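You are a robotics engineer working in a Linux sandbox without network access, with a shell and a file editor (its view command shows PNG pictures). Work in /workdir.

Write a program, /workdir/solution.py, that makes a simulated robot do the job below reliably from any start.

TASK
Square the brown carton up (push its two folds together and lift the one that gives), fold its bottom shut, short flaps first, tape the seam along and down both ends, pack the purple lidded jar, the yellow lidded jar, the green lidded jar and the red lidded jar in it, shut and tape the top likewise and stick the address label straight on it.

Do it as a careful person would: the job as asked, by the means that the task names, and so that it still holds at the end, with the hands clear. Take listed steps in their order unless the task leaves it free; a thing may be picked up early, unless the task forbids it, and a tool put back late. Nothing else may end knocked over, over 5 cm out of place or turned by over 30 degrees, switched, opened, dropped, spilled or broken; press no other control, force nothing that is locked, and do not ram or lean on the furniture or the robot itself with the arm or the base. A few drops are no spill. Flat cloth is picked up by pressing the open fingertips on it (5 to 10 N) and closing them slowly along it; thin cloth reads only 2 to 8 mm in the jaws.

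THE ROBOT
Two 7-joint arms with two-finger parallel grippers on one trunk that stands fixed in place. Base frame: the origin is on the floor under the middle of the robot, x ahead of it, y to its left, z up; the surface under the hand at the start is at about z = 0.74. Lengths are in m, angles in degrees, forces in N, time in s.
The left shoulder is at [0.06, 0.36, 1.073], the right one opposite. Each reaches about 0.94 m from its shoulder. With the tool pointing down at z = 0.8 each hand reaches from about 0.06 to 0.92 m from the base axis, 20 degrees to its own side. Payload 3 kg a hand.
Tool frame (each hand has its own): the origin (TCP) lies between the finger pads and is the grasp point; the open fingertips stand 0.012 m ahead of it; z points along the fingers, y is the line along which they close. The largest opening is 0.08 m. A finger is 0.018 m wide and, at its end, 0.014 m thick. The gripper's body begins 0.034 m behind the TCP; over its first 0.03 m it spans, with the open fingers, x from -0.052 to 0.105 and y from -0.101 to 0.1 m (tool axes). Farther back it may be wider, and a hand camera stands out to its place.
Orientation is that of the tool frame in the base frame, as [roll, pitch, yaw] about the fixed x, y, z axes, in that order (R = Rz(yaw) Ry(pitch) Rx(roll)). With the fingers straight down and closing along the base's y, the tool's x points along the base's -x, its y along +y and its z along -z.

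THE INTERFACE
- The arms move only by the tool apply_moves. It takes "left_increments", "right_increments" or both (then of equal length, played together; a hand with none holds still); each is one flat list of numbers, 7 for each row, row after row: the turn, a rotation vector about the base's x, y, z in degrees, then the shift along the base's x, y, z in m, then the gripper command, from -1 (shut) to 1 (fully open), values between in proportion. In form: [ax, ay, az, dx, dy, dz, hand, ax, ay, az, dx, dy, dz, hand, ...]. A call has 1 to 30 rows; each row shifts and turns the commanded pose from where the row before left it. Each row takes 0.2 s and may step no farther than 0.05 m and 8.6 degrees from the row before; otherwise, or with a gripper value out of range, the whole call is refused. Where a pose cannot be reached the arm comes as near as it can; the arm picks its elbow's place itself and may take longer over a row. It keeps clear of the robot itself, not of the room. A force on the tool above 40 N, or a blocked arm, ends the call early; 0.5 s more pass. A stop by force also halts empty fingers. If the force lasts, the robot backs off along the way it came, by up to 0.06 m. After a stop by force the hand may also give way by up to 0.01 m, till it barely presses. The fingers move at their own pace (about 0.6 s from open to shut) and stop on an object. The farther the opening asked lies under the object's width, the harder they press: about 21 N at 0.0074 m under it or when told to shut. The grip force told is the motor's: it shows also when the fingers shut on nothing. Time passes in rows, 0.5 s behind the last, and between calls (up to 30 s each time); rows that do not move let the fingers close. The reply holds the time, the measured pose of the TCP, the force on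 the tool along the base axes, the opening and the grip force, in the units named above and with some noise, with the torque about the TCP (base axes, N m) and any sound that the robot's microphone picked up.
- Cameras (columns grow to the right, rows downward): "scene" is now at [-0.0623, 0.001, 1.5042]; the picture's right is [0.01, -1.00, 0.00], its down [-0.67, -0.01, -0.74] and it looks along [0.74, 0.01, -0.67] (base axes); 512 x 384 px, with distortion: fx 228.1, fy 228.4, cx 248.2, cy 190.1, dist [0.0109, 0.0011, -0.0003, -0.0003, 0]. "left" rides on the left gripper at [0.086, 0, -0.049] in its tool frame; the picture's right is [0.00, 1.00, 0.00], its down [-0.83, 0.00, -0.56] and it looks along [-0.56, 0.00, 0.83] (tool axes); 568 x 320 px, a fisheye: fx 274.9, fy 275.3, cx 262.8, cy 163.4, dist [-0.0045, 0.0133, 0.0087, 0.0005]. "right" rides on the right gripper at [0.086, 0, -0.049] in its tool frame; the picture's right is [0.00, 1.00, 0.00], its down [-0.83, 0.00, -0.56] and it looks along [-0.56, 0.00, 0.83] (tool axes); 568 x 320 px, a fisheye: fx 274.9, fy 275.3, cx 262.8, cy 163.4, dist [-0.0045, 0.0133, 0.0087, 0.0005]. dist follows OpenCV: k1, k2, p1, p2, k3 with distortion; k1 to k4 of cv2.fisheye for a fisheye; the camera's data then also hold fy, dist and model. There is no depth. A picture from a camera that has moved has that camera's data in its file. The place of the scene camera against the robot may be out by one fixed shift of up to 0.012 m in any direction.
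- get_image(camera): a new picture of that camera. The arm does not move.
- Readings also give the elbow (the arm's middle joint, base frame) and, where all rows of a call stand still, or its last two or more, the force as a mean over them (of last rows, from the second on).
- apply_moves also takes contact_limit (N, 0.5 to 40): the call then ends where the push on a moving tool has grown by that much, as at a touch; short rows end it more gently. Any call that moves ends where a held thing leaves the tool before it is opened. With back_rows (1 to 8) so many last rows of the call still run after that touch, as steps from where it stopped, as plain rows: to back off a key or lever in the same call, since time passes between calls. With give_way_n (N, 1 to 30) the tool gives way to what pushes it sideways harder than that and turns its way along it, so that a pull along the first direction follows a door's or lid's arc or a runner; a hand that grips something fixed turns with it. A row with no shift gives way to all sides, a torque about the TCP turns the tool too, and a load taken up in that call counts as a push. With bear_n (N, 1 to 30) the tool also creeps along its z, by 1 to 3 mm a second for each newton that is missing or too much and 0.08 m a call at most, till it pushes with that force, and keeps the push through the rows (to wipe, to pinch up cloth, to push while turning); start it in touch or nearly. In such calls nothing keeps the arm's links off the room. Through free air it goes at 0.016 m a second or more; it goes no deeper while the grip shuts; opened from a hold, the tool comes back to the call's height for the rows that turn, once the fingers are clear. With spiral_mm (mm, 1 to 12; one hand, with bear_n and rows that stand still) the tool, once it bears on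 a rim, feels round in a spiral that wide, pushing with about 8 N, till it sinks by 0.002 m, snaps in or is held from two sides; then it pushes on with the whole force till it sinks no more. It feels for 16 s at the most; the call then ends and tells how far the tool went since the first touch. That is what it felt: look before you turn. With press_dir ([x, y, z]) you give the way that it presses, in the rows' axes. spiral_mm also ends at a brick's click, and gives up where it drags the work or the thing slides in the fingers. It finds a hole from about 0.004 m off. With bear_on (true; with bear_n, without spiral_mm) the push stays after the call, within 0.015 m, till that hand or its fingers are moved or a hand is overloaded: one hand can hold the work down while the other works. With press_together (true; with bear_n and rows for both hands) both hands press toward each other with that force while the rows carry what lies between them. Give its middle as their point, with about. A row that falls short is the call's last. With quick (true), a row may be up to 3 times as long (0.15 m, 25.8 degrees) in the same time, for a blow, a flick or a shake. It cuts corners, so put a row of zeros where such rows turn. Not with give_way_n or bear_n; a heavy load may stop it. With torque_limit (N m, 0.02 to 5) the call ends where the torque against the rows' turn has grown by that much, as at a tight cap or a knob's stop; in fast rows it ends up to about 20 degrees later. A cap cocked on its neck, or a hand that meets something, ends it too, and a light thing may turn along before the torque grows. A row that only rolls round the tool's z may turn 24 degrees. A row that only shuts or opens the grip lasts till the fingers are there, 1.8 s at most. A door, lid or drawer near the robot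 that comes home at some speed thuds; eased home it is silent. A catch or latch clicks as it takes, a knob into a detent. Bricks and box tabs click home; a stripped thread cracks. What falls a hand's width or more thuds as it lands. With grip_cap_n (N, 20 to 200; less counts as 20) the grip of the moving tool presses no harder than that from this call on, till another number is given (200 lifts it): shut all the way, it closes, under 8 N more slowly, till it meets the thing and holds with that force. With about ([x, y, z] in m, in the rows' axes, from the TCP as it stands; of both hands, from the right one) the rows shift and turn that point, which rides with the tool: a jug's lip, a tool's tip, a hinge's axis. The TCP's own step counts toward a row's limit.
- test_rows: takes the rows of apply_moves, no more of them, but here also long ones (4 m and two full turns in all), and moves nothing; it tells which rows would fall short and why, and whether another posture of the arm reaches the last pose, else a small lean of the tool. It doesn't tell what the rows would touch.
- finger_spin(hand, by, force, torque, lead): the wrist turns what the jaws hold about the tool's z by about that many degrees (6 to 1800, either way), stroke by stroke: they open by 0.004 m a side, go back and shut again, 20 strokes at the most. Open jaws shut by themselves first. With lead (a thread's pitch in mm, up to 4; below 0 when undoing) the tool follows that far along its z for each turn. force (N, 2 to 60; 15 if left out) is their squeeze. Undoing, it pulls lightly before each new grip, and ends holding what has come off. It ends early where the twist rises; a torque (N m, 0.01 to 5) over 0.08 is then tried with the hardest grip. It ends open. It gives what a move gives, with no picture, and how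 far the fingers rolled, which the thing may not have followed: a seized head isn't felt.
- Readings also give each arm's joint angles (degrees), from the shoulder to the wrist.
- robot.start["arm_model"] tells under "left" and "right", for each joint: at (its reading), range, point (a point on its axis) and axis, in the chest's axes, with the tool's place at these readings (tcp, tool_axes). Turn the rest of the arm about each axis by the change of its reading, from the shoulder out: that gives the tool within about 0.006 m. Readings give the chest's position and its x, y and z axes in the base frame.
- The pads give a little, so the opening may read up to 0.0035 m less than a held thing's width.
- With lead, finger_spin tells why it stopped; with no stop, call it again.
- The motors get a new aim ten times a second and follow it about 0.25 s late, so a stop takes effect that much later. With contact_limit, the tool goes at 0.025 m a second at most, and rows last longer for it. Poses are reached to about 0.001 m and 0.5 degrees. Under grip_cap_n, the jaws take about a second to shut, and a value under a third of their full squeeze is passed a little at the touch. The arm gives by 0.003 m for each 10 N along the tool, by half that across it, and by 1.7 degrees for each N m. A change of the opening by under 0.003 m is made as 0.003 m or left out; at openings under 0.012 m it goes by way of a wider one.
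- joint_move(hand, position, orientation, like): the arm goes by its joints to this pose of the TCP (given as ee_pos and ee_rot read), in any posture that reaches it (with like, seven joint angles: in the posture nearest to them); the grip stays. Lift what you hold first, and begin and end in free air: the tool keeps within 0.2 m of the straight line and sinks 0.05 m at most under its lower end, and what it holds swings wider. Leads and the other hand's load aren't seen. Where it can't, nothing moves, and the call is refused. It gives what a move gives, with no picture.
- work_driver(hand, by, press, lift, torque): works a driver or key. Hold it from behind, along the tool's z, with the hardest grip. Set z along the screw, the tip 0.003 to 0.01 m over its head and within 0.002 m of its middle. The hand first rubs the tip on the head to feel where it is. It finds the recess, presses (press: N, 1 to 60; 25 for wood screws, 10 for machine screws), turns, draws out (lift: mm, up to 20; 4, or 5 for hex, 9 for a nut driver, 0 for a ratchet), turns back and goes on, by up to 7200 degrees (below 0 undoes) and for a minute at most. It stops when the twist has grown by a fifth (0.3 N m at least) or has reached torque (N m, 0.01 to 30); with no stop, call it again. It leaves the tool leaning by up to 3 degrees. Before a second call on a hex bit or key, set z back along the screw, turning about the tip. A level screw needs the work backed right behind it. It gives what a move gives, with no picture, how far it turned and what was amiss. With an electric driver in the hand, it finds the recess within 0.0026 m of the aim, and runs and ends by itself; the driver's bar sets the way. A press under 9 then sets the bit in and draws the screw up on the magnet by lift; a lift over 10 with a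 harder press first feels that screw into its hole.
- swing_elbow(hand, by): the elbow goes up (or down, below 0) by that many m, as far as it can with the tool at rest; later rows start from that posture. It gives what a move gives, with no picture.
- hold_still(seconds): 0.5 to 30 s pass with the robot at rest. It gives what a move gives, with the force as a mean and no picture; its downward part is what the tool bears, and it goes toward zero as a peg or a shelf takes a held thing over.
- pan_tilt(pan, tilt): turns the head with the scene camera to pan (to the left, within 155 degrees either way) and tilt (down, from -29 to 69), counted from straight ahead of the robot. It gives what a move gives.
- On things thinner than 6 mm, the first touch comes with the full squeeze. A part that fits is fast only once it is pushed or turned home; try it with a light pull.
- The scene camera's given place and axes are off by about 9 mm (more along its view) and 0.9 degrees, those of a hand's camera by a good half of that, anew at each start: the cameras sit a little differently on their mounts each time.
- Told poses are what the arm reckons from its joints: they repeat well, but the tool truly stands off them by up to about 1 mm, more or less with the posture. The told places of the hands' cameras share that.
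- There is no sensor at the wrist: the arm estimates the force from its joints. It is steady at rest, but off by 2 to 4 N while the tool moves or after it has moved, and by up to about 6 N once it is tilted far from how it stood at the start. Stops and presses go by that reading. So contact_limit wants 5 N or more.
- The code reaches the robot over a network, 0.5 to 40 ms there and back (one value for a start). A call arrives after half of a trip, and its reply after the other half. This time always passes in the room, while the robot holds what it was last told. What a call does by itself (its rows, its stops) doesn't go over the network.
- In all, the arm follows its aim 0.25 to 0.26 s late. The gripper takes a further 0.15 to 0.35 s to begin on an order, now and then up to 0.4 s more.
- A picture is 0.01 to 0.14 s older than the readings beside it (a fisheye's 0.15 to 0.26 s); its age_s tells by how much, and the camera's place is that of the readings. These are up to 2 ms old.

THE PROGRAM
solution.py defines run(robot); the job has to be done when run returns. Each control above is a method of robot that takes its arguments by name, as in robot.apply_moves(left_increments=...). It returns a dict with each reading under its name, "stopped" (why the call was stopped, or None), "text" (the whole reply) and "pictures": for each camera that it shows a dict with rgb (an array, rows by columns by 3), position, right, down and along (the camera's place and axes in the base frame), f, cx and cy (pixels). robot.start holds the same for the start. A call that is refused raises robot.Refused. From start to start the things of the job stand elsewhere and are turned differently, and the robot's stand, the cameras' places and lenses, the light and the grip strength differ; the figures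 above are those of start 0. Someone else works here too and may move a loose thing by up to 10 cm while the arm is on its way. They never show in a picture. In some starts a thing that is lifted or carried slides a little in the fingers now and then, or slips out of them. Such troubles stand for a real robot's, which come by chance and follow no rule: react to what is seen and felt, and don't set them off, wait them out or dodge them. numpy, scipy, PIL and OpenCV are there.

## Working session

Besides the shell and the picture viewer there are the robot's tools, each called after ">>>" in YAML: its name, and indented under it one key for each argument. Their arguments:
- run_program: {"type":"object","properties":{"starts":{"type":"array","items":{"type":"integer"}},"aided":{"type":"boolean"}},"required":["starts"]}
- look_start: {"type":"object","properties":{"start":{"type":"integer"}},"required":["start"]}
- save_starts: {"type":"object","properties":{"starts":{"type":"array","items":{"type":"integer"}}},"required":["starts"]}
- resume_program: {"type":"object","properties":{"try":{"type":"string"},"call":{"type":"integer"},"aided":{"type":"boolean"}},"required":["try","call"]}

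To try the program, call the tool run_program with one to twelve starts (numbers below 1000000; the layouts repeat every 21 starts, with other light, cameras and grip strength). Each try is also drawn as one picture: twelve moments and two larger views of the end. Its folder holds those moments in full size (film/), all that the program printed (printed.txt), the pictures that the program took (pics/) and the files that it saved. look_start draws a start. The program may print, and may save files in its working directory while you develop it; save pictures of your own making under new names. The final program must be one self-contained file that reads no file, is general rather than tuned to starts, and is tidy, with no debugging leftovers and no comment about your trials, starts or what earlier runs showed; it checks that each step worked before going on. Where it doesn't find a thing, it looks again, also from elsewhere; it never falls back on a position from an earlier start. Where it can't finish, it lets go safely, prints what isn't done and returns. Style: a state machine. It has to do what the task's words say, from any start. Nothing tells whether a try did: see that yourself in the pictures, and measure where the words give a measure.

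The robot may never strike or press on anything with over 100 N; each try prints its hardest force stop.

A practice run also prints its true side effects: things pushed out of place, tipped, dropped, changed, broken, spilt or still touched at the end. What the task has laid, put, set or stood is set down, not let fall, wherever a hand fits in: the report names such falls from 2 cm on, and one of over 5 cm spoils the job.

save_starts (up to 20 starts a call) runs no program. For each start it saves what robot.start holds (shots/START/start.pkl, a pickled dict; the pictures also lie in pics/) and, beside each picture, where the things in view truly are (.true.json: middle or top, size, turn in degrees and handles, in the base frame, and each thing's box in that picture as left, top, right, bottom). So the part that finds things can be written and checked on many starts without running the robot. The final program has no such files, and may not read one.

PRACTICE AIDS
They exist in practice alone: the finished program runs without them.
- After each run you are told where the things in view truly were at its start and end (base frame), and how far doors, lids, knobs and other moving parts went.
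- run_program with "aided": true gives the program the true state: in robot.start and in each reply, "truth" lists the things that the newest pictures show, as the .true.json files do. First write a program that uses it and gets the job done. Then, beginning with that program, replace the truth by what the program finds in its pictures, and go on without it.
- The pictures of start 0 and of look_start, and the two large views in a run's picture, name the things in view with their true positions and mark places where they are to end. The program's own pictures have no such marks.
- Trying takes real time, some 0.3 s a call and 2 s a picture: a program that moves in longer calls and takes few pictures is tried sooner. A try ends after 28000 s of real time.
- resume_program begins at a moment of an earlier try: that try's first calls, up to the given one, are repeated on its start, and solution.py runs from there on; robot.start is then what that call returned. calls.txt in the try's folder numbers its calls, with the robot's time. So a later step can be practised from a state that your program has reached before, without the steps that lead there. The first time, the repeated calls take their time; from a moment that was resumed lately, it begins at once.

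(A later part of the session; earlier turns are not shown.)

```bash
cd /workdir; sed -n 1,420p src/c_job.py
```

```text
# ---------------------------------------------------------------- the job

WORK_YAW = -6.0         # the seam's heading: both ends of it are then in reach of the tape gun
WORK_Y = -0.075
WORK_INSET = 0.095      # from the table's front edge to the standing carton's middle
OVERHEAD = 1.05         # the TCP clears all things at this height
GUN_DROOP = 16.0        # the gun sags in the fingers by this angle when it is lifted

AT_WALL = HALF_LENGTH + CARD / 2 + ROLLER_RADIUS    # where the roller touches an end wall
JAR_PINCH = 0.013       # the fingers take this much of a lid, so that the hand stays above the carton's rim
JAR_PLACES = ((-0.04, -0.031), (-0.04, 0.031), (0.033, -0.031), (0.033, 0.031))

LABEL_PINCH = 0.014
LABEL_PLACE = (-0.008, -0.018)

SURVEY = ((0.52, 0.3, 1.03, 0), (0.62, 0.24, 0.93, 70), (0.56, 0.33, 0.88, 0), (0.62, 0.42, 0.93, -70), (0.6, 0.2, 1.03, -20))

LABEL_POSTURE = (-50, 57, 58, 108, -135, 25, 10)
PINCH_POSTURE = (65, 54, -7, 116, -118, 80, 84)
CLASP_POSTURE = {"left": (10, 52, 12, 86, 61, 62, -130), "right": (-11, 33, 21, 121, 90, 43, -148)}
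PLAIN_POSTURE = {"left": (-20, 15, 0, 110, 0, 55, -20), "right": (10, 15, 0, 110, 0, 55, 10)}


class Job:
    def __init__(self, robot):
        self.arms = Arms(robot)
        self.eyes = Eyes(self.arms)
        self.state = "survey"
        self.edge = self.flat = self.carton = None
        self.gun = self.label = self.gun_hold = None
        self.jars, self.packed = {}, []

    def work(self):
        while self.state != "done":
            try:
                self.state = self.step()
            except Setback as trouble:
                self.state = self.recover(trouble)

    def step(self):
        return getattr(self, self.state)()

    def recover(self, trouble):
        arms = self.arms
        if self.state in ("take_jar", "put_jar") and arms.gap("left") < 0.03:
            arms.go(left=(level(arms.aim["left"][0], 0.98), None, OPEN))
            self.hover()
            return "take_jar"
        if self.state in ("take_gun", "tape_far_end") and arms.gap("right") < 0.01:
            arms.go(right=[(level(arms.aim["right"][0], 1.1), None, OPEN), (vec(0.6, -0.42, 1.0), DOWN)])
            return "take_gun"
        raise trouble

    # ---- looking

    def survey(self):
        """Shows each hand's camera its side of the table from several sides, to learn how it truly sits."""
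        arms, views = self.arms, {h: [] for h in HANDS}
        for x, y, z, turn in SURVEY:
            arms.both(lambda h: (vec(x, SIDE[h] * y - 0.03, z), rot(Z, SIDE[h] * turn) @ DOWN, OPEN))
            for view, hand in zip(self.eyes.shoot(*HANDS), HANDS):
                views[hand].append(view)
        self.eyes.calibrate(views)
        self.edge = self.eyes.table_edge(views["left"] + views["right"])
        self.look_flat(Flat(vec(self.edge + 0.17, 0.01, 0), 0.0))
        return "draw_near"

    def look_flat(self, guess):
        self.arms.both(lambda h: (level(self.arms.aim[h][0], max(0.93, self.arms.aim[h][0][2])),))
        self.arms.both(lambda h: (guess.at(-0.04, SIDE[h] * 0.13 - 0.06, 0.97), leaning(heading(SIDE[h] * 110), 0), OPEN))
        self.flat = self.eyes.flat(guess)

    def hover(self):
        """Raises both hands beside the standing carton, their cameras toward it, and finds it."""
        carton, arms = self.carton, self.arms
        height = carton.lid[2] + 0.14
        arms.both(lambda h: (level(arms.aim[h][0], max(height, arms.aim[h][0][2])),))
        arms.both(lambda h: (carton.at(-0.03, SIDE[h] * 0.09, 0.14), leaning(SIDE[h] * carton.v, 5), OPEN))
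        self.carton = self.eyes.carton(carton)
        return self.carton

    # ---- squaring up

    def draw_near(self):
        """Slides the flat carton square to the table's edge, till its bottom flaps overhang it."""
        arms = self.arms
        goal = Flat(vec(self.edge + 0.06, 0, 0), 0.0)
        for _ in range(4):
            flat = self.flat
            if np.linalg.norm(flat.middle - goal.middle) < 0.012 and abs(flat.yaw) < 4:
                return "square_up"
            spot = (-0.01, -0.085)
            arms.go(left=(vec(0.6, 0.25, 0.97),), right=[(flat.at(*spot, 0.85), flat.turn @ DOWN, OPEN), (flat.at(*spot, 0.775),)])
            arms.go(right=(flat.at(*spot, 0.758),), step=0.005)
            arms.go(right=(goal.at(*spot, 0.758), DOWN), step=0.015, turn=3)
            self.look_flat(goal)
        raise Setback("the flat carton does not follow the fingers")

    def square_up(self):
        """Pushes the two folds together and lifts the right one, which gives."""
        arms, flat = self.arms, self.flat

        def left_tip(lean, squeeze):
            tool = flat.turn @ rot(X, -lean) @ DOWN
            return flat.at(0, 0.1237 - squeeze, TABLE - 0.0002) - tool @ vec(0, FINGER_THICK, TIP), tool

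        def right_tip(angle, squeeze):
            height = TABLE + TIP + 0.0005 + 0.14 * (sind(angle) - 0.035)
            return flat.at(0, -0.109 - 0.14 * cosd(angle) + squeeze, height), flat.turn @ DOWN

        arms.go(left=(flat.at(0, 0.125, 0.8), flat.turn @ DOWN, SHUT),
                right=(flat.at(0, -0.265, 0.8), flat.turn @ DOWN, SHUT))
        arms.go(left=(flat.at(0, 0.12, 0.762),), right=(flat.at(0, -0.26, 0.762),), step=0.02)
        arms.go(left=(flat.at(0, 0.12, 0.7515),), right=(flat.at(0, -0.26, 0.7525),), step=0.004)
        squeeze = 0.0
        for _ in range(12):
            arms.go(left=left_tip(0, squeeze), right=right_tip(2, squeeze), step=0.004)
            push = (arms.force("left") - arms.force("right")) @ flat.turn[:, 1] / 2
            if push > 26:
                break
            squeeze += min(0.005, (29 - push) / 4000)
        for angle, lean, share in ((6, 0, 1), (12, 0, 1), (20, 0, 0.8), (30, 12, 0.5), (42, 19, 0.4), (55, 24, 0.35)):
            arms.go(left=left_tip(lean, squeeze * share), right=right_tip(angle, squeeze * share), step=0.005, turn=2)
        arms.wait(3)
        arms.go(right=[right_tip(angle, 0) for angle in (50, 40, 30, 22)], step=0.01)
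        arms.go(left=arms.shifted("left", flat.turn @ vec(0, 0.02, 0.01)),
                right=arms.shifted("right", flat.turn @ vec(0, -0.03, 0)))
        self.look_flat(Flat(flat.middle, flat.yaw, 22.0))
        if self.flat.angle < 14:
            raise Setback("the carton has stayed flat")
        return "crease"

    def crease(self):
        """Holds the carton by its lowest flap and bends its walls past square, so that they stay square."""
        arms, flat = self.arms, self.flat
        tool = flat.turn @ frame(X, Y)
        pinch = flat.at(-0.1055, -0.015, TABLE + CARD / 2)
        back = -flat.turn[:, 0]
        arms.go(left=(vec(0.45, 0.1, 0.92), DOWN, opening(0.016)), right=(flat.at(-0.05, -0.28, 0.95), DOWN))
        arms.swing("left", pinch + 0.06 * back + 0.03 * Z, tool, PINCH_POSTURE)
        arms.go(left=(pinch + 0.04 * back,))
        arms.go(left=(pinch,), step=0.015)
        arms.set_grip("left", SHUT)

        def on_wall(angle):
            if angle < 90:
                return (flat.at(-0.02, -0.112 - 0.14 * cosd(angle), 0.754 + max(0.0, 0.14 * sind(angle) - 0.025)),)
            return (flat.at(-0.02, -0.110 - 0.11 * cosd(angle), 0.754 + 0.11 * sind(angle) + (angle - 90) / 20000),)

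        arms.go(right=[(flat.at(-0.02, -0.27, 0.85), flat.turn @ DOWN, SHUT), (flat.at(-0.02, -0.26, 0.775),)])
        arms.go(right=[on_wall(angle) for angle in (20, 30, 42, 55, 70, 85, 100, 112, 125, 132)], step=0.015)
        arms.wait(25)
        arms.go(right=[on_wall(angle) for angle in (120, 100, 80, 70)] + [(vec(0.55, -0.44, 1.0), DOWN)], step=0.03)
        return "upend"

    def upend(self):
        """Stands the carton, bottom up, on the work spot."""
        arms, flat = self.arms, self.flat
        pinch, tool = arms.aim["left"]
        ahead, across = flat.turn[:, 0], flat.turn[:, 1]
        arms.go(left=[(pinch + 0.06 * sind(a) * ahead + (0.04 + 0.226 * sind(a)) * Z, rot(across, a) @ tool)
                      for a in range(0, 91, 15)])
        carton = Carton(vec(self.edge + WORK_INSET, WORK_Y, 0), WORK_YAW, upright=False)
        tool = frame(-Z, -carton.u)
        arms.go(left=(carton.at(0.015, -HALF_WIDTH, 0.072), tool))
        arms.go(left=(carton.at(0.015, -HALF_WIDTH, 0.0572),), step=0.005)
        arms.set_grip("left", opening(0.028))
        self.carton = carton
        self.hover()
        return "splay_long"

    # ---- flaps

    def press_flaps(self, flaps, angles, radius, face, lean, grip, step=0.015):
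        """Takes both hands' fingertips along with their flaps; a pair gives left's and right's value."""
        self.arms.both(lambda h: [self.carton.on_flap(flaps[h], of(h, a), radius, face, of(h, lean)) + (grip,)
                                  for a in angles], step=step)

    def over_flaps(self, goal_of, grip):
        """Brings both hands over their goals beside the flaps, well apart on the way, and lowers them."""
        carton = self.carton

        def path(hand):
            position, tool = goal_of(hand)
            above = level(position, carton.lid[2] + 0.11)
            away = level(position - carton.lid, 0)
            wide = above + max(0.0, 0.125 - np.linalg.norm(away)) * unit(away)
            return [(wide, tool, grip), (above,)]

        self.arms.both(path)
        self.arms.both(goal_of, step=0.02)

    def bend_out(self, flaps, lean, last_lean, farthest):
        self.over_flaps(lambda h: self.carton.on_flap(flaps[h], 0, 0.055, -1, of(h, lean), 0.005), SHUT)
        for angle, share in ((-20, 0.25), (-45, 0.75), (-70, 1), (-90, 1)):
            self.press_flaps(flaps, (angle + 10, angle), 0.052, -1, between(lean, last_lean, share), SHUT)
        self.press_flaps(flaps, [between((-90, -90), farthest, 0.5), farthest], 0.052, -1, last_lean, SHUT)
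        self.arms.wait(8)
        self.press_flaps(flaps, (-90, -70, -45), 0.052, -1, last_lean, SHUT, step=0.02)
        self.hover()

    def splay_long(self):
        """Bends the long flaps outward, out of the way of the short ones and of the hand that packs."""
        upright = self.carton.upright
        self.bend_out(LONG_FLAP, (20, 20), (0, 0), (-118, -118) if upright else (-90, -90))
        return "splay_short" if upright else "fold_short"

    def splay_short(self):
        self.bend_out(SHORT_FLAP, (26, 8), (22, 0), (-125, -102))
        return "take_jar"

    def beside(self, flap, lean):
        """Where a finger can come down outside a splayed flap without meeting it."""
        position, tool = self.carton.at_rim(flap, -78, 0.036, lean)
        return position + (0.012 + 0.036 * sind(max(lean, 0))) * self.carton.hinge(flap)[1], tool

    def catch(self, flap, lean, last_lean):
        """The path on which a finger comes from outside against a splayed flap's edge and raises it."""
        return [self.carton.at_rim(flap, angle, lap, between(lean, last_lean, share))
                for angle, lap, share in ((-78, 0.036, 0), (-66, 0.034, 0), (-55, 0.031, 0.15), (-42, 0.027, 0.4),
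                                          (-30, 0.023, 0.7), (-15, 0.018, 1))]

    def raise_short(self):
        lean = (20, -14)
        self.over_flaps(lambda h: self.beside(SHORT_FLAP[h], of(h, lean)), SHUT)
        self.arms.both(lambda h: self.catch(SHORT_FLAP[h], of(h, lean), of(h, (24, 4))), step=0.01)
        self.press_flaps(SHORT_FLAP, (0, 20), 0.052, 1, (27, 7), SHUT, step=0.01)
        self.press_flaps(SHORT_FLAP, (35, 50), 0.052, 1, (34, 10), SHUT, step=0.01)
        self.arms.wait(3)
        self.press_flaps(SHORT_FLAP, (30, 10, -10), 0.055, 1, (28, 6), SHUT)
        self.hover()
        return "fold_short"

    def fold_short(self):
        """Open fingers, held square, also push the carton square; the hands lean out to keep the wrists apart."""
        grip = opening(0.06)
        self.over_flaps(lambda h: self.carton.on_flap(SHORT_FLAP[h], min(0, self.carton.flaps[SHORT_FLAP[h]]),
                                                      0.057, 1, of(h, (22, 6)), 0.012), grip)
        for angles, radius, lean in (((10, 20, 33), 0.052, (28, 8)), ((45, 58, 70), 0.05, (37, 13)),
                                     ((82,), 0.048, (39, 15)), ((92, 100), 0.045, (40, 16))):
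            self.press_flaps(SHORT_FLAP, angles, radius, 1, lean, grip, step=0.01)
        self.arms.wait(8)
        self.press_flaps(SHORT_FLAP, (75, 50), 0.05, 1, (38, 13), grip, step=0.02)
        self.hover()
        return "fold_long"

    def fold_one(self, hand, most_lean):
        arms, carton, flap = self.arms, self.carton, LONG_FLAP[hand]
        start, tool = self.beside(flap, 14)
        arms.move(hand, (level(start, carton.lid[2] + 0.08), tool, SHUT))
        arms.move(hand, (start,), step=0.02)
        arms.move(hand, self.catch(flap, 14, 14), step=0.01)
        for angle, radius, share in ((0, 0.055, 0.4), (24, 0.05, 0.6), (36, 0.05, 0.72), (50, 0.048, 0.86),
                                     (65, 0.046, 1), (80, 0.045, 1), (90, 0.045, 1)):
            arms.move(hand, carton.on_flap(flap, angle, radius, 1, share * most_lean), step=0.008)

    def fold_long(self):
        """One hand holds both short flaps down while the other folds a long one onto them."""
        arms, carton = self.arms, self.carton
        tool = leaning(-carton.v, 3)
        arms.go(left=(carton.at(0, 0.16, 0.12),), right=(carton.at(0, -0.052, 0.08), tool, OPEN))
        arms.go(right=(carton.at(0, -0.052, 0.001),), step=0.008)
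        self.fold_one("left", 38)
        arms.go(right=(carton.at(0, -0.072, 0.07),))
        self.fold_one("right", 34)
        arms.wait(10)
        self.press_flaps(LONG_FLAP, (70, 50), 0.045, 1, 34, SHUT, step=0.02)
        self.hover()
        return "hold_shut"

    # ---- taping

    def press_down(self, hand, force, most):
        """Lowers a hand that is about to touch till it bears down with that force."""
        arms = self.arms
        rest, depth = arms.force(hand)[2], 0.0
        while depth < most:
            missing = force - (arms.force(hand)[2] - rest)
            if missing < 2:
                return
            stride = min(0.008, missing / 1800)
            depth += stride
            arms.move(hand, arms.shifted(hand, -stride * Z), step=0.004)
        raise Setback("nothing is under the hand")

    def hold_shut(self):
        """The left hand presses both long flaps down, a finger on each, and so also holds the carton in place."""
        arms, carton = self.arms, self.carton
        tool = leaning(-carton.u, 20)
        arms.go(left=[(carton.at(-0.06, 0.05, 0.12), None, OPEN), (carton.at(-0.06, 0, 0.085), tool)],
                right=[(carton.at(-0.03, -0.25, 0.14),), (level(vec(0.6, -0.42, 0), 1.0), DOWN)])
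        arms.go(left=(carton.at(-0.06, 0, 0.02),), step=0.008)
        self.press_down("left", 20, 0.03)
        return "take_gun"

    def take_gun(self):
        arms = self.arms
        middle, yaw = self.gun = self.eyes.gun(self.gun)
        hold = level(middle, TABLE + 0.029) + rot(Z, yaw) @ GUN_HOLD
        tool = rot(Z, yaw) @ rot(Y, -GUN_DROOP) @ DOWN
        self.gun_hold = (hold, tool)
        arms.go(right=(hold + 0.1 * Z, tool, opening(0.05)))
        self.eyes.gun(self.gun)
        arms.go(right=(hold,), step=0.015)
        arms.set_grip("right", SHUT)
        self.eyes.shoot("right")
        arms.go(right=(hold + 0.25 * Z,), step=0.02)
        self.eyes.shoot("right")
        return "tape_far_end"

    def roller_at(self, u, z, tilt, twist=0.0):
        """The tool's pose that has the gun's roller there on the seam, its handle tilted toward +u."""
        carton = self.carton
        gun = frame(-carton.v, -(Z * cosd(tilt) + carton.u * sind(tilt)))
        return carton.at(u, 0, z) + gun @ (GUN_HOLD - GUN_ROLLER), gun @ rot(Y, -GUN_DROOP) @ DOWN @ rot(Z, twist)

    def roll(self, *places, step=0.005):
        self.arms.go(right=[self.roller_at(*place) for place in places], step=step, turn=3)

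    def tape_far_end(self):
        """Starts the tape on the far wall; twisting the handle in the jaws is what presses the roller on."""
        arms = self.arms
        twist = max(6.0, 17 - 1.1 * (arms.reading["right_gripper_force"] - 21))
        arms.go(right=(vec(0.65, -0.32, 1.12), self.roller_at(0, 0, 15)[1]))
        arms.go(right=[self.roller_at(AT_WALL + 0.02, 0.04, 5), self.roller_at(AT_WALL + 0.012, -0.05, 5)], step=0.03)
        for more in (0, 6):
            self.roll((AT_WALL - 0.003, -0.05, 5), (AT_WALL - 0.003, -0.05, 5, twist + more))
            arms.sounds.clear()
            self.roll((AT_WALL - 0.003, -0.002, 5, twist + more + 7))
            if arms.heard("rip"):
                break
            self.roll((AT_WALL + 0.003, -0.002, 5), (AT_WALL + 0.003, -0.045, 5))
        else:
            raise Setback("the tape does not stick")
        self.roll((AT_WALL - 0.003, 0.016, 5), (AT_WALL - 0.005, 0.032, 5), (0.088, 0.032, 3))
        return "tape_seam"

    def tape_seam(self):
        arms, carton = self.arms, self.carton
        self.roll((0.088, 0.008, 3), step=0.003)
        self.roll((0.02, 0.008, 3))
        tool = leaning(carton.v, 40)
        rim = carton.at(0.02, 0.055, 0) - tool @ vec(FINGER_HALF, 0, TIP)
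        arms.go(left=arms.shifted("left", 0.02 * Z), step=0.01)
        arms.go(left=[arms.shifted("left", 0.05 * Z), (carton.at(-0.1, 0.12, 0.08), rot(Z, -45) @ arms.aim["left"][1]),
                      (rim + 0.05 * Z + 0.04 * carton.v, tool, opening(0.05)), (rim + 0.008 * Z,)])
        self.press_down("left", 22, 0.035)
        self.roll((-0.02, 0.008, -4), (-0.06, 0.008, -15), (-0.094, 0.008, -28), step=0.006)
        return "tape_near_end"

    def tape_near_end(self):
        """Rolls down the near wall, pressing till the jaws just give, and breaks the tape off."""
        arms, carton = self.arms, self.carton
        self.roll((-0.106, 0.008, -42), (-AT_WALL - 0.003, 0.003, -60), (-AT_WALL - 0.003, -0.008, -78), step=0.008)
        gap, force = arms.gap("right"), arms.force("right") @ carton.u
        for depth in np.arange(0.001, 0.014, 0.002):
            self.roll((depth - AT_WALL, -0.008, -78))
            if arms.gap("right") > gap + 0.0004 or force - arms.force("right") @ carton.u > 9:
                break
        for z in (-0.019, -0.03, -0.041, -0.052):
            self.roll((depth + 0.002 - AT_WALL, z, -78))
        arms.sounds.clear()
        self.roll((-AT_WALL - 0.02, -0.052, -70), (-AT_WALL - 0.04, -0.03, -50), (-AT_WALL - 0.04, 0.07, -25), step=0.012)
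        if not arms.heard("snap"):
            raise Setback("the tape has not parted")
        arms.go(left=arms.shifted("left", 0.02 * Z), step=0.01)
        arms.go(left=(carton.at(0, 0.16, 0.14), leaning(carton.v, 10)))
        return "return_gun"

    def return_gun(self):
        arms = self.arms
        hold, tool = self.gun_hold
        arms.go(right=(vec(0.6, -0.32, 1.12), self.roller_at(0, 0, 15)[1]))
        arms.go(right=(hold + 0.25 * Z, tool))
        self.eyes.shoot("right")
        arms.go(right=(hold + 0.03 * Z,))
        arms.go(right=(hold,), step=0.006)
        arms.set_grip("right", opening(0.05))
        arms.go(right=[(hold + 0.08 * Z,), (vec(0.6, -0.38, 1.0), DOWN)])
        self.eyes.gun(self.gun)
        self.hover()
        return "check_tape"

    def check_tape(self):
        carton = self.carton
        self.arms.go(left=(carton.at(-0.14, 0.03, 0.1), leaning(-carton.u, 10)),
                     right=(carton.at(0.13, -0.03, 0.1), leaning(carton.u, -5)))
        self.eyes.shoot(*HANDS)
        self.hover()
        return "fetch_label" if self.carton.upright else "turn_over"

    # ---- turning over

    def turn_over(self):
        """Clasps the long walls between both hands and rolls the carton onto its bottom."""
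        arms, carton = self.arms, self.carton

        goal = Carton(vec(self.edge + WORK_INSET - 0.005, WORK_Y, 0), WORK_YAW + 2, upright=True)

        def clasp(height, place, roll, pitch, slack):
            """Both hands' poses; their fingertips grip only while they meet the wall nearly square."""
            across, poses = place.v, {}
            reach = HALF_WIDTH + CARD / 2 + TIP * cosd(pitch) + FINGER_HALF * abs(sind(pitch)) + slack
            for hand in HANDS:
                outward = SIDE[hand] * across
                tool = rot(across, roll) @ frame(-outward * cosd(pitch) - Z * sind(pitch), -Z)
                poses[hand] = (level(place.lid, height) + reach * outward, tool)
            return poses

        def through(*stages, **options):
            arms.both(lambda h: [clasp(*stage)[h] for stage in stages], **options)

        low, high, squeeze = 0.846, 0.93, -0.006
        rest = TABLE + carton.lid[2] - low + 0.003
        for hand in HANDS:
            arms.move(hand, (carton.at(-0.03, SIDE[hand] * 0.2, 0.14), leaning(-carton.u, 0), OPEN))
            arms.swing(hand, *clasp(0.97, carton, 0, 30, 0.08)[hand], CLASP_POSTURE[hand])
        through((high, carton, 0, 20, 0.03), (low, carton, 0, 11, 0.012))
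```

```bash
cd /workdir; sed -n 420,540p src/c_job.py; cat tools/build.py tools/views.py tools/sum.sh tools/log.sh; sed -n 1,80p tools/lib0.py; ls runs/058_start2 | head -150 | tr '\n' ' '
```

```text
        through((high, carton, 0, 20, 0.03), (low, carton, 0, 11, 0.012))
        through((low, carton, 0, 11, squeeze), step=0.004)
        through((low + 0.02, carton, 0, 11, squeeze), step=0.006)
        through((high, goal, 0, 8, squeeze), step=0.015, turn=3)
        through(*[(high, goal, roll, 8 - 16 * roll / 180, squeeze) for roll in range(5, 181, 5)], turn=5.1)
        through((rest + 0.015, goal, 180, -11, squeeze), step=0.015)
        through((rest, goal, 180, -11, squeeze), step=0.004)
        through((rest, goal, 180, -11, 0.01), step=0.004)
        through((rest + 0.03, goal, 180, -30, 0.03), (rest + 0.16, goal, 180, -35, 0.1))
        self.carton = carton = goal
        for hand in HANDS:
            arms.swing(hand, carton.at(-0.03, SIDE[hand] * 0.2, 0.17), leaning(-carton.u, 0), PLAIN_POSTURE[hand])
        self.hover()
        return "splay_long"

    # ---- packing

    def take_jar(self):
        """Pinches the next jar by its lid; the hand tips forward where the jar is too far for it upright."""
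        arms, colour = self.arms, JARS[len(self.packed)]
        arms.go(left=(vec(0.68, 0.24, 0.98), DOWN, OPEN), right=(vec(0.55, -0.33, 1.0), DOWN))
        jar = self.eyes.jar(colour)
        away = level(jar - SHOULDER["left"], 0)
        tip = math.degrees(math.asin(np.clip((np.linalg.norm(away) - UPRIGHT_REACH) / WRIST, 0, 0.6)))
        tool = leaning(-unit(away), tip)
        hold = level(jar, JAR_TOP + TIP - JAR_PINCH)
        arms.go(left=(hold + 0.06 * Z, tool, opening(0.068)))
        self.eyes.jar(colour, jar)
        arms.go(left=(hold,), step=0.01)
        arms.set_grip("left", SHUT)
        arms.go(left=(hold + 0.03 * Z,), step=0.01)
        arms.go(left=(level(hold - 0.03 * unit(away), 0.96),), step=0.025)
        self.jar_foot = tool.T @ (level(jar, JAR_TOP - JAR_HEIGHT) - hold)
        return "put_jar"

    def put_jar(self):
        arms, carton = self.arms, self.carton
        u, v = JAR_PLACES[len(self.packed)]
        tool = leaning(-np.sign(v) * carton.v, 0)
        place = level(carton.at(u, v, 0), TABLE + 2 * CARD) - tool @ self.jar_foot
        arms.go(left=(level(place, 0.96), tool), step=0.025)
        arms.go(left=(place + 0.03 * Z,), step=0.015)
        self.eyes.shoot("left")
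        arms.go(left=(place + 0.012 * Z,), step=0.006)
        arms.go(left=(place,), step=0.003)
        arms.set_grip("left", opening(0.06))
        arms.go(left=(place + 0.05 * Z,), step=0.01)
        arms.go(left=[(level(place, 0.96),), (carton.at(-0.03, 0.06, 0.14), DOWN)])
        self.packed.append(JARS[len(self.packed)])
        self.hover()
        return "take_jar" if len(self.packed) < len(JARS) else "raise_short"

    # ---- labelling

    def fetch_label(self):
        """Pinches the label's overhanging end and peels it off the feeder."""
        arms = self.arms
        arms.go(right=(vec(0.66, -0.29, 0.98), DOWN, OPEN))
        middle, yaw = self.eyes.label()
        ahead = heading(yaw)
        tool = frame(ahead * cosd(42) - Z * sind(42), -heading(yaw + 90))

        def tips(x, z):
            return middle + (x + LABEL_PINCH - LABEL_LENGTH / 2) * ahead + z * Z - TIP * tool[:, 2], tool

        arms.go(right=(vec(0.6, -0.33, 1.0), rot(Z, 90) @ DOWN, opening(0.03)))
        arms.swing("right", *tips(-0.06, 0.13), LABEL_POSTURE)
        arms.go(right=tips(-0.04, 0.07))
        self.eyes.label((middle, yaw))
        arms.go(right=tips(-0.035, 0), step=0.02)
        arms.go(right=tips(0, 0), step=0.008)
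        arms.set_grip("right", opening(0.016))
        arms.go(right=[tips(0.002, 0.01), tips(0.006, 0.02)], step=0.005)
        arms.set_grip("right", SHUT)
        arms.go(right=[tips(*place) for place in ((0.01, 0.04), (0.015, 0.07), (0, 0.11), (-0.03, 0.15))], step=0.008)
        return "lay_label"

    def lay_label(self):
        """Touches the hanging end down and rolls the label onto the lid; the left hand keeps it there."""
        arms, carton = self.arms, self.carton
        tool = frame(carton.u * cosd(35) - Z * sind(35), -carton.v)
        end = LABEL_PLACE[0] + LABEL_LENGTH / 2

        def tips(back, z):
            return carton.at(end - back, LABEL_PLACE[1], z) - TIP * tool[:, 2], tool

        arms.go(right=tips(0.068, 0.13))
        arms.go(right=[tips(*place) for place in ((0.068, 0.07), (0.082, 0.05), (0.092, 0.03), (0.0965, 0.017))], step=0.004)
        press = rot(carton.u, -12) @ frame(-Z, carton.u)
        arms.go(left=[(carton.at(0.06, 0.14, 0.08), press, SHUT), (carton.at(end, LABEL_PLACE[1], 0.05),),
                      (carton.at(end - 0.013, LABEL_PLACE[1], 0.018),)])
        self.press_down("left", 8, 0.015)
        arms.set_grip("right", opening(0.014))
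        arms.go(right=[tips(0.105, 0.019), tips(0.12, 0.02), tips(0.15, 0.03)], step=0.003)
        arms.go(left=arms.shifted("left", 0.05 * Z), right=tips(0.2, 0.12))
        arms.go(left=[(carton.at(0.03, 0.14, 0.12),), (carton.at(-0.03, 0.2, 0.14), leaning(carton.v, 5), OPEN)])
        return "smooth_label"

    def smooth_label(self):
        arms, carton = self.arms, self.carton
        tool = leaning(-carton.u, 0)
        arms.swing("right", carton.at(-0.06, -0.05, 0.14), tool, PLAIN_POSTURE["right"])
        for gap in (0.004, 0.042):
            path = []
            for u in LABEL_PLACE[0] + np.linspace(1, -1, 7) * (LABEL_LENGTH / 2 - 0.008):
                path += [(carton.at(u, LABEL_PLACE[1], z), tool, opening(gap)) for z in (0.018, 0.005, 0.005, 0.018)]
            arms.go(right=(carton.at(0, LABEL_PLACE[1], 0.04), tool, opening(gap)))
            arms.go(right=path, step=0.005)
        self.hover()
        self.eyes.label((carton.at(*LABEL_PLACE, 0), carton.yaw))
        return "stand_clear"

    def stand_clear(self):
        self.arms.both(lambda h: (vec(0.5, SIDE[h] * 0.3, OVERHEAD), DOWN, OPEN))
        return "done"
#!/usr/bin/env python3
"""build.py [final] [from=RUN:STATE[:k]] [until=STATE] [begin=STATE] [eyes=TruthEyes] [v=1] [strict=0] [keep=0] [x=extra.py]"""
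import sys,glob,base64,os
os.chdir('/workdir')
o=dict(a.split('=',1) if '=' in a else (a,'1') for a in sys.argv[1:])
src=''.join(open(f).read() for f in sorted(glob.glob('src/[a-z]_*.py')))
if 'final' not in o:
    snap=''
    if 'from' in o:
        r,st,*k=o['from'].split(':'); d=glob.glob(f'runs/{int(r):03d}_*')[0]
        fs=sorted(glob.glob(f'{d}/**/snap_*_{st}.pkl',recursive=True)); f=fs[int(k[0]) if k else 0]
        snap=base64.b64encode(open(f,'rb').read()).decode(); print('resume',os.path.basename(d),'call',int(os.path.basename(f).split('_')[1]))
    src+=open('src/dev.py').read()
    for x in o.get('x','').split(','):
        if x: src+='\n'+open(x).read()
    src+=f"\nSNAP={snap!r}\nUNTIL={o.get('until')!r}\nBEGIN={o.get('begin')!r}\nEYES={o.get('eyes','TruthEyes')!r}\nVERBOSE={int(o.get('v',0))}\nSTRICT={int(o.get('strict',1))}\nKEEP={int(o.get('keep',1))}\n"
open('solution.py','w').write(src)
compile(src,'solution.py','exec')
#!/usr/bin/env python3
"""views.py run cols scale n1 n2 ... : montage of kept views (call numbers), hand views turned so that up is up"""
import sys,glob,pickle,cv2,numpy as np
d=glob.glob(f'/workdir/runs/{int(sys.argv[1]):03d}_*')[0]; cols=int(sys.argv[2]); sc=float(sys.argv[3]); ims=[]
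for n in sys.argv[4:]:
    n,*crop=n.split(':')
    r=pickle.load(open(f'{d}/view_{int(n):04d}.pkl','rb')); im=cv2.imdecode(np.frombuffer(r['pic']['rgb'],np.uint8),1)[...,::-1].copy()
    if r['pic']['down'][2]>0: im=im[::-1,::-1].copy()
    if crop:
        x,y,w,h=map(int,crop[0].split(',')); im=im[y:y+h,x:x+w]
    im=cv2.resize(im,None,fx=sc,fy=sc,interpolation=cv2.INTER_CUBIC if sc>1 else cv2.INTER_AREA)
    cv2.putText(im,f"{n} {r['cam']}",(3,12),0,0.45,(0,255,255),1); ims.append(im)
H=max(i.shape[0] for i in ims);W=max(i.shape[1] for i in ims)
ims=[cv2.copyMakeBorder(i,0,H-i.shape[0],0,W-i.shape[1],0) for i in ims]
while len(ims)%cols: ims.append(ims[0]*0)
cv2.imwrite('/workdir/tmp/a.png',np.vstack([np.hstack(ims[i:i+cols]) for i in range(0,len(ims),cols)]))
#!/bin/bash
# summary of the last N runs
for R in $(ls -d /workdir/runs/* | tail -${1:-1}); do echo "## $R  last: $(grep '^==' $R/log.txt | tail -1)"; grep -B${2:-1} "SETBACK\|STOP\|Error\|REFUSED" $R/log.txt | cut -c1-${3:-230}; done
#!/bin/bash
R=$(ls -d /workdir/runs/* | tail -1); echo $R $(date +%T); cat $(find $R -name log.txt) | cut -c1-${1:-260}
import math, json
import numpy as np, cv2
from scipy.spatial.transform import Rotation as Rot

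def V(*a): return np.array(a, float)
def unit(v): v=np.asarray(v,float); return v/np.linalg.norm(v)
def rot(axis, deg): return Rot.from_rotvec(unit(axis)*math.radians(deg)).as_matrix()
X,Y,Z=np.eye(3)
def frame(z, x):
    z=unit(z); x=unit(np.asarray(x,float)-z*np.dot(x,z)); return np.column_stack([x,np.cross(z,x),z])
DOWN=frame(-Z,-X)

class Bot:
    def __init__(s, robot):
        s.r=robot; s.last=robot.start; s.truth=robot.start.get('truth')
        s.grip={h:min(1,max(-1,robot.start[h+'_finger_gap']/0.04-1)) for h in('left','right')}
        for h in s.grip:
            if robot.start[h+'_gripper_force']>5: s.grip[h]=-1
        s.cmd={}
        s.sync()
    def sync(s,hands=('left','right')):
        for h in hands: s.cmd[h]=s.pose(h)
    def pose(s,h): return V(*s.last[h+'_ee_pos']), Rot.from_euler('xyz',s.last[h+'_ee_rot'],degrees=True).as_matrix()
    def force(s,h): return V(*s.last[h+'_wrist_force'])
    def take(s,r):
        s.last={**s.last,**r}
        if r.get('truth'): s.truth=r['truth']
        return r
    def go(s,left=None,right=None,step=0.04,turn=7,**kw):
        """left/right: list of (pos,R,grip) waypoints; None entries keep."""
        ways={h:w for h,w in(('left',left),('right',right)) if w}
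        ways={h:([w] if isinstance(w,tuple) else w) for h,w in ways.items()}
        n=max(len(w) for w in ways.values())
        rows={h:[] for h in ways}; cur={h:(*s.cmd[h],s.grip[h]) for h in ways}
        for i in range(n):
            seg={}; k=1
            for h,w in ways.items():
                t=w[i] if i<len(w) else (None,None,None)
                t=tuple(t)+(None,)*(3-len(t))
                t=tuple(c if a is None else a for a,c in zip(t,cur[h]))
                d=t[0]-cur[h][0]; rv=Rot.from_matrix(t[1]@cur[h][1].T).as_rotvec(degrees=True)
                k=max(k,math.ceil(np.linalg.norm(d)/step-1e-6),math.ceil(np.linalg.norm(rv)/turn-1e-6)); seg[h]=(d,rv,t)
            for h,(d,rv,t) in seg.items():
                rows[h]+=[[*(rv/k),*(d/k),t[2]]]*k; cur[h]=t
        N=len(next(iter(rows.values())))
        for a in range(0,N,30):
            r=s.take(s.r.apply_moves(**{h+'_increments':[float(x) for row in rows[h][a:a+30] for x in row] for h in rows},**kw))
            if r['stopped']:
                print('STOP',r['stopped']); s.sync(ways)
                for h in ways: s.grip[h]=cur[h][2]
                return r
        for h in ways:
            s.cmd[h]=cur[h][:2]; s.grip[h]=cur[h][2]
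            e=np.linalg.norm(s.pose(h)[0]-s.cmd[h][0])
            short=[l for l in r['text'].split('\n') if l.startswith(h) and 'reach' in l]
            if short or e>0.03: print('off',h,round(e,4),short)
            if short: s.sync([h])
        return r
    def pic(s,c):
        r=s.take(s.r.get_image(camera=c)); return r['pictures'][c]
    def show(s,tag=''):
        l=s.last
        print(tag,'t',l['time'],*[f"\n   {h}: {l[h+'_ee_pos']} {l[h+'_ee_rot']} F{l[h+'_wrist_force']} gap {l[h+'_finger_gap']} gf {l[h+'_gripper_force']} q{l[h+'_joint angles']}" for h in('left','right')])

CAM_P=V(0.086,0,-0.049); CAM_A=unit([-0.5623,0,0.8269]); CAM_D=unit([-0.8269,0,-0.5623])
def look_from(eye,target,down):
    """tool pose that puts the hand camera at eye, looking at target, with the picture's down about `down`"""
    a=unit(target-eye); d=unit(down-a*np.dot(a,down)); r=np.cross(d,a)
    R=np.column_stack([r,d,a])@np.column_stack([Y,CAM_D,CAM_A]).T
    return eye-R@CAM_P,R

def T(b,name):
    for t in b.truth:
        if t['name']==name: return t
class Cam:
    def __init__(s,d):
        s.p=V(*d['position']); s.R=np.column_stack([d['right'],d['down'],d['along']])
        u,_,vt=np.linalg.svd(s.R); s.R=u@vt
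        s.K=np.array([[d['f'],0,d['cx']],[0,d.get('fy',d['f']),d['cy']],[0,0,1]]); s.D=V(*d['dist']); s.fish=d['model']=='fisheye'
        s.rgb=d.get('rgb')
calls.txt case_0023_flat.pkl case_0031_flat.pkl case_0054_flat.pkl case_0072_carton.pkl case_0086_carton.pkl case_0099_carton.pkl case_0129_carton.pkl case_0138_gun.pkl case_0142_gun.pkl case_0185_gun.pkl case_0189_carton.pkl case_0198_carton.pkl case_0219_carton.pkl case_0233_carton.pkl case_0247_carton.pkl case_0251_jar.pkl case_0254_jar.pkl case_0271_carton.pkl case_0275_jar.pkl case_0278_jar.pkl case_0295_carton.pkl case_0299_jar.pkl case_0302_jar.pkl case_0319_carton.pkl case_0323_jar.pkl case_0326_jar.pkl case_0343_carton.pkl case_0355_carton.pkl case_0368_carton.pkl case_0398_carton.pkl case_0407_gun.pkl case_0410_gun.pkl case_0452_gun.pkl case_0456_carton.pkl case_0465_carton.pkl case_0469_label.pkl case_0474_label.pkl case_0504_carton.pkl case_0507_label.pkl film film.png log.txt pics printed.txt snap_0000_survey.pkl snap_0025_draw_near.pkl snap_0033_square_up.pkl snap_0056_crease.pkl snap_0065_upend.pkl snap_0074_splay_long.pkl snap_0088_fold_short.pkl snap_0101_fold_long.pkl snap_0131_hold_shut.pkl snap_0137_take_gun.pkl snap_0150_tape_far_end.pkl snap_0155_tape_seam.pkl snap_0164_tape_near_end.pkl snap_0176_return_gun.pkl snap_0191_check_tape.pkl snap_0200_turn_over.pkl snap_0221_splay_long.pkl snap_0235_splay_short.pkl snap_0249_take_jar.pkl snap_0259_put_jar.pkl snap_0273_take_jar.pkl snap_0283_put_jar.pkl snap_0297_take_jar.pkl snap_0307_put_jar.pkl snap_0321_take_jar.pkl snap_0331_put_jar.pkl snap_0345_raise_short.pkl snap_0357_fold_short.pkl snap_0370_fold_long.pkl snap_0400_hold_shut.pkl snap_0406_take_gun.pkl snap_0418_tape_far_end.pkl snap_0423_tape_seam.pkl snap_0432_tape_near_end.pkl snap_0443_return_gun.pkl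 snap_0458_check_tape.pkl snap_0467_fetch_label.pkl snap_0481_lay_label.pkl snap_0492_smooth_label.pkl snap_0508_stand_clear.pkl solution.py view_0003.pkl view_0004.pkl view_0007.pkl view_0008.pkl view_0011.pkl view_0012.pkl view_0015.pkl view_0016.pkl view_0019.pkl view_0020.pkl view_0024.pkl view_0025.pkl view_0032.pkl view_0033.pkl view_0055.pkl view_0056.pkl view_0073.pkl view_0074.pkl view_0087.pkl view_0088.pkl view_0100.pkl view_0101.pkl view_0130.pkl view_0131.pkl view_0139.pkl view_0140.pkl view_0143.pkl view_0147.pkl view_0150.pkl view_0180.pkl view_0186.pkl view_0190.pkl view_0191.pkl view_0194.pkl view_0195.pkl view_0199.pkl view_0200.pkl view_0220.pkl view_0221.pkl view_0234.pkl view_0235.pkl view_0248.pkl view_0249.pkl view_0252.pkl view_0255.pkl view_0263.pkl view_0272.pkl view_0273.pkl view_0276.pkl view_0279.pkl view_0287.pkl view_0296.pkl view_0297.pkl view_0300.pkl view_0303.pkl view_0311.pkl view_0320.pkl view_0321.pkl view_0324.pkl view_0327.pkl view_0335.pkl view_0344.pkl view_0345.pkl view_0356.pkl 
```

View /workdir/runs/058_start2/film.png

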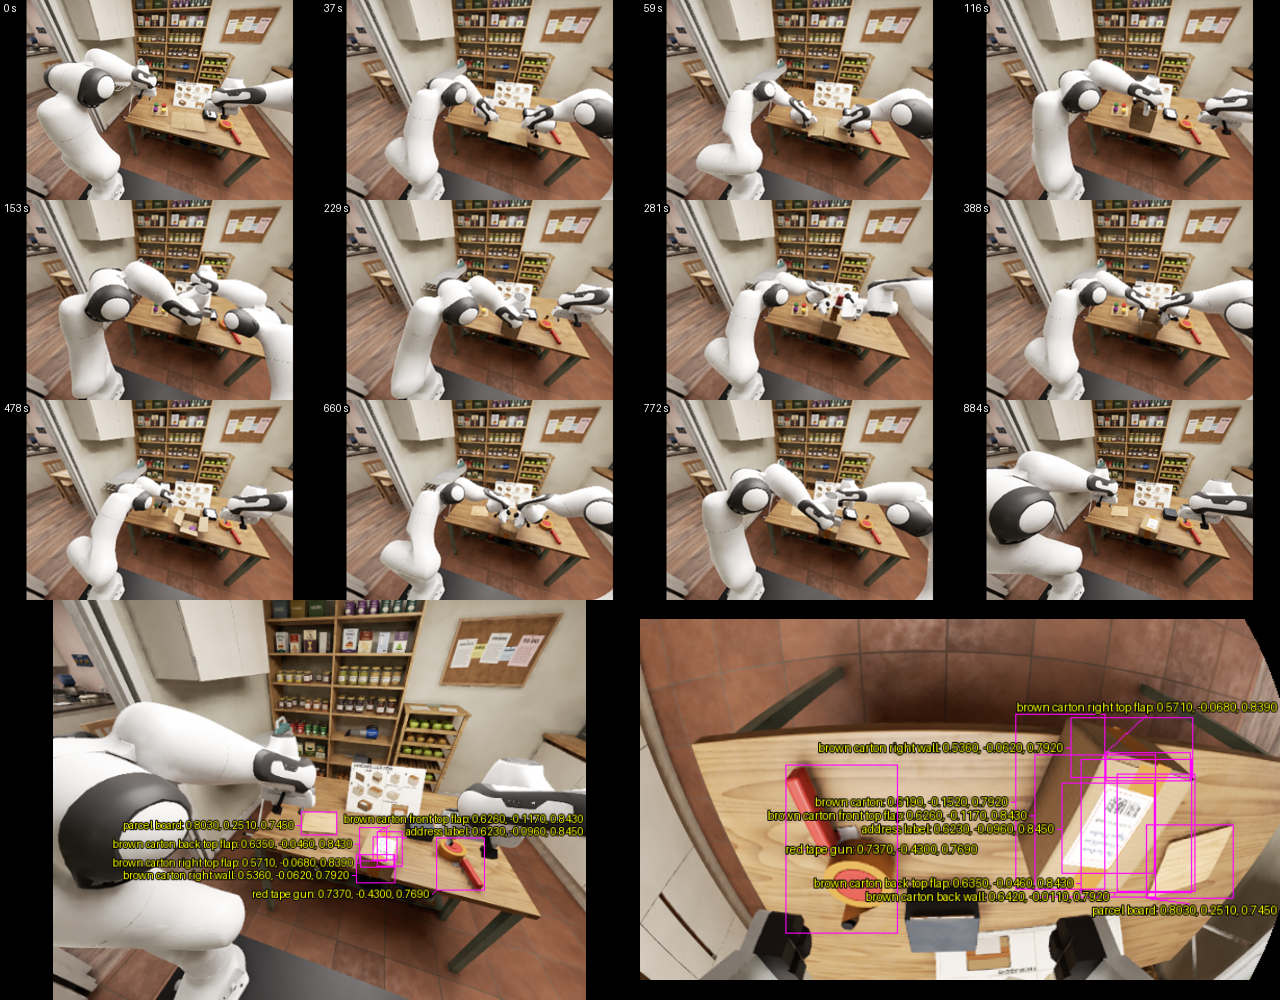

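```bash
cd /workdir; sed -n 80,110p tools/lib0.py; cat runs/058_start2/printed.txt | tail -30; python3 - <<'E'
import re
s=open('tools/views.py').read()
s=s.replace("d=glob.glob(f'/workdir/runs/{int(sys.argv[1]):03d}_*')[0]","r_,_,st_=sys.argv[1].partition('s'); d=glob.glob(f'/workdir/runs/{int(r_):03d}_'+(f'start{st_}' if st_ else '*'))[0]")
open('tools/views.py','w').write(s)
s=open('tools/build.py').read()
s=s.replace("d=glob.glob(f'runs/{int(r):03d}_*')[0]","r,_,st_=r.partition('s'); d=glob.glob(f'runs/{int(r):03d}_'+(f'start{st_}' if st_ else '*'))[0]")
open('tools/build.py','w').write(s)
E
python3 tools/views.py 58s2 2 1 3 4 7 8 11 12 15 16 19 20 24 25
```

```text
        s.rgb=d.get('rgb')
    def px(s,P):
        P=np.asarray(P,float); q=(P.reshape(-1,3)-s.p)@s.R
        if s.fish:
            r=np.hypot(q[:,0],q[:,1]); t=np.arctan2(r,q[:,2]); t2=t*t
            k=t*(1+t2*(s.D[0]+t2*(s.D[1]+t2*(s.D[2]+t2*s.D[3]))))/np.maximum(r,1e-9)
            x,y=q[:,0]*k,q[:,1]*k
        else:
            z=np.maximum(q[:,2],1e-3); a,b=q[:,0]/z,q[:,1]/z; r2=a*a+b*b; k=1+r2*(s.D[0]+r2*s.D[1])
            x=a*k+2*s.D[2]*a*b+s.D[3]*(r2+2*a*a); y=b*k+s.D[2]*(r2+2*b*b)+2*s.D[3]*a*b
        return np.stack([s.K[0,0]*x+s.K[0,2],s.K[1,1]*y+s.K[1,2]],-1).reshape(P.shape[:-1]+(2,))
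    def ray(s,uv):
        uv=np.asarray(uv,float); a=uv.reshape(-1,1,2)
        n=(cv2.fisheye.undistortPoints(a,s.K,s.D) if s.fish else cv2.undistortPoints(a,s.K,s.D)).reshape(-1,2)
        d=np.c_[n,np.ones(len(n))]@s.R.T
        return (d/np.linalg.norm(d,axis=1,keepdims=True)).reshape(uv.shape[:-1]+(3,))
    def on(s,uv,z):
        d=s.ray(uv); return s.p+d*((z-s.p[2])/d[...,2:3])
    def flat(s,o,ex,ey,w,h,res=0.001):
        """picture of the plane through o (its middle); ex to the right, ey downward"""
        u=(np.arange(round(w/res))+0.5)*res-w/2; v=(np.arange(round(h/res))+0.5)*res-h/2
        m=s.px(o+u[None,:,None]*ex+v[:,None,None]*ey).astype(np.float32)
        return cv2.remap(s.rgb,m[...,0],m[...,1],cv2.INTER_CUBIC)
def load(path):
    d=json.load(open(path[:-4]+'.json')); d['rgb']=cv2.imread(path)[...,::-1].copy(); return Cam(d)

SEEN={}
def tr(b,*cams,tag=''):
    """take pictures and print the carton's true state"""
    D={}
    for c in cams or ('scene',):
```

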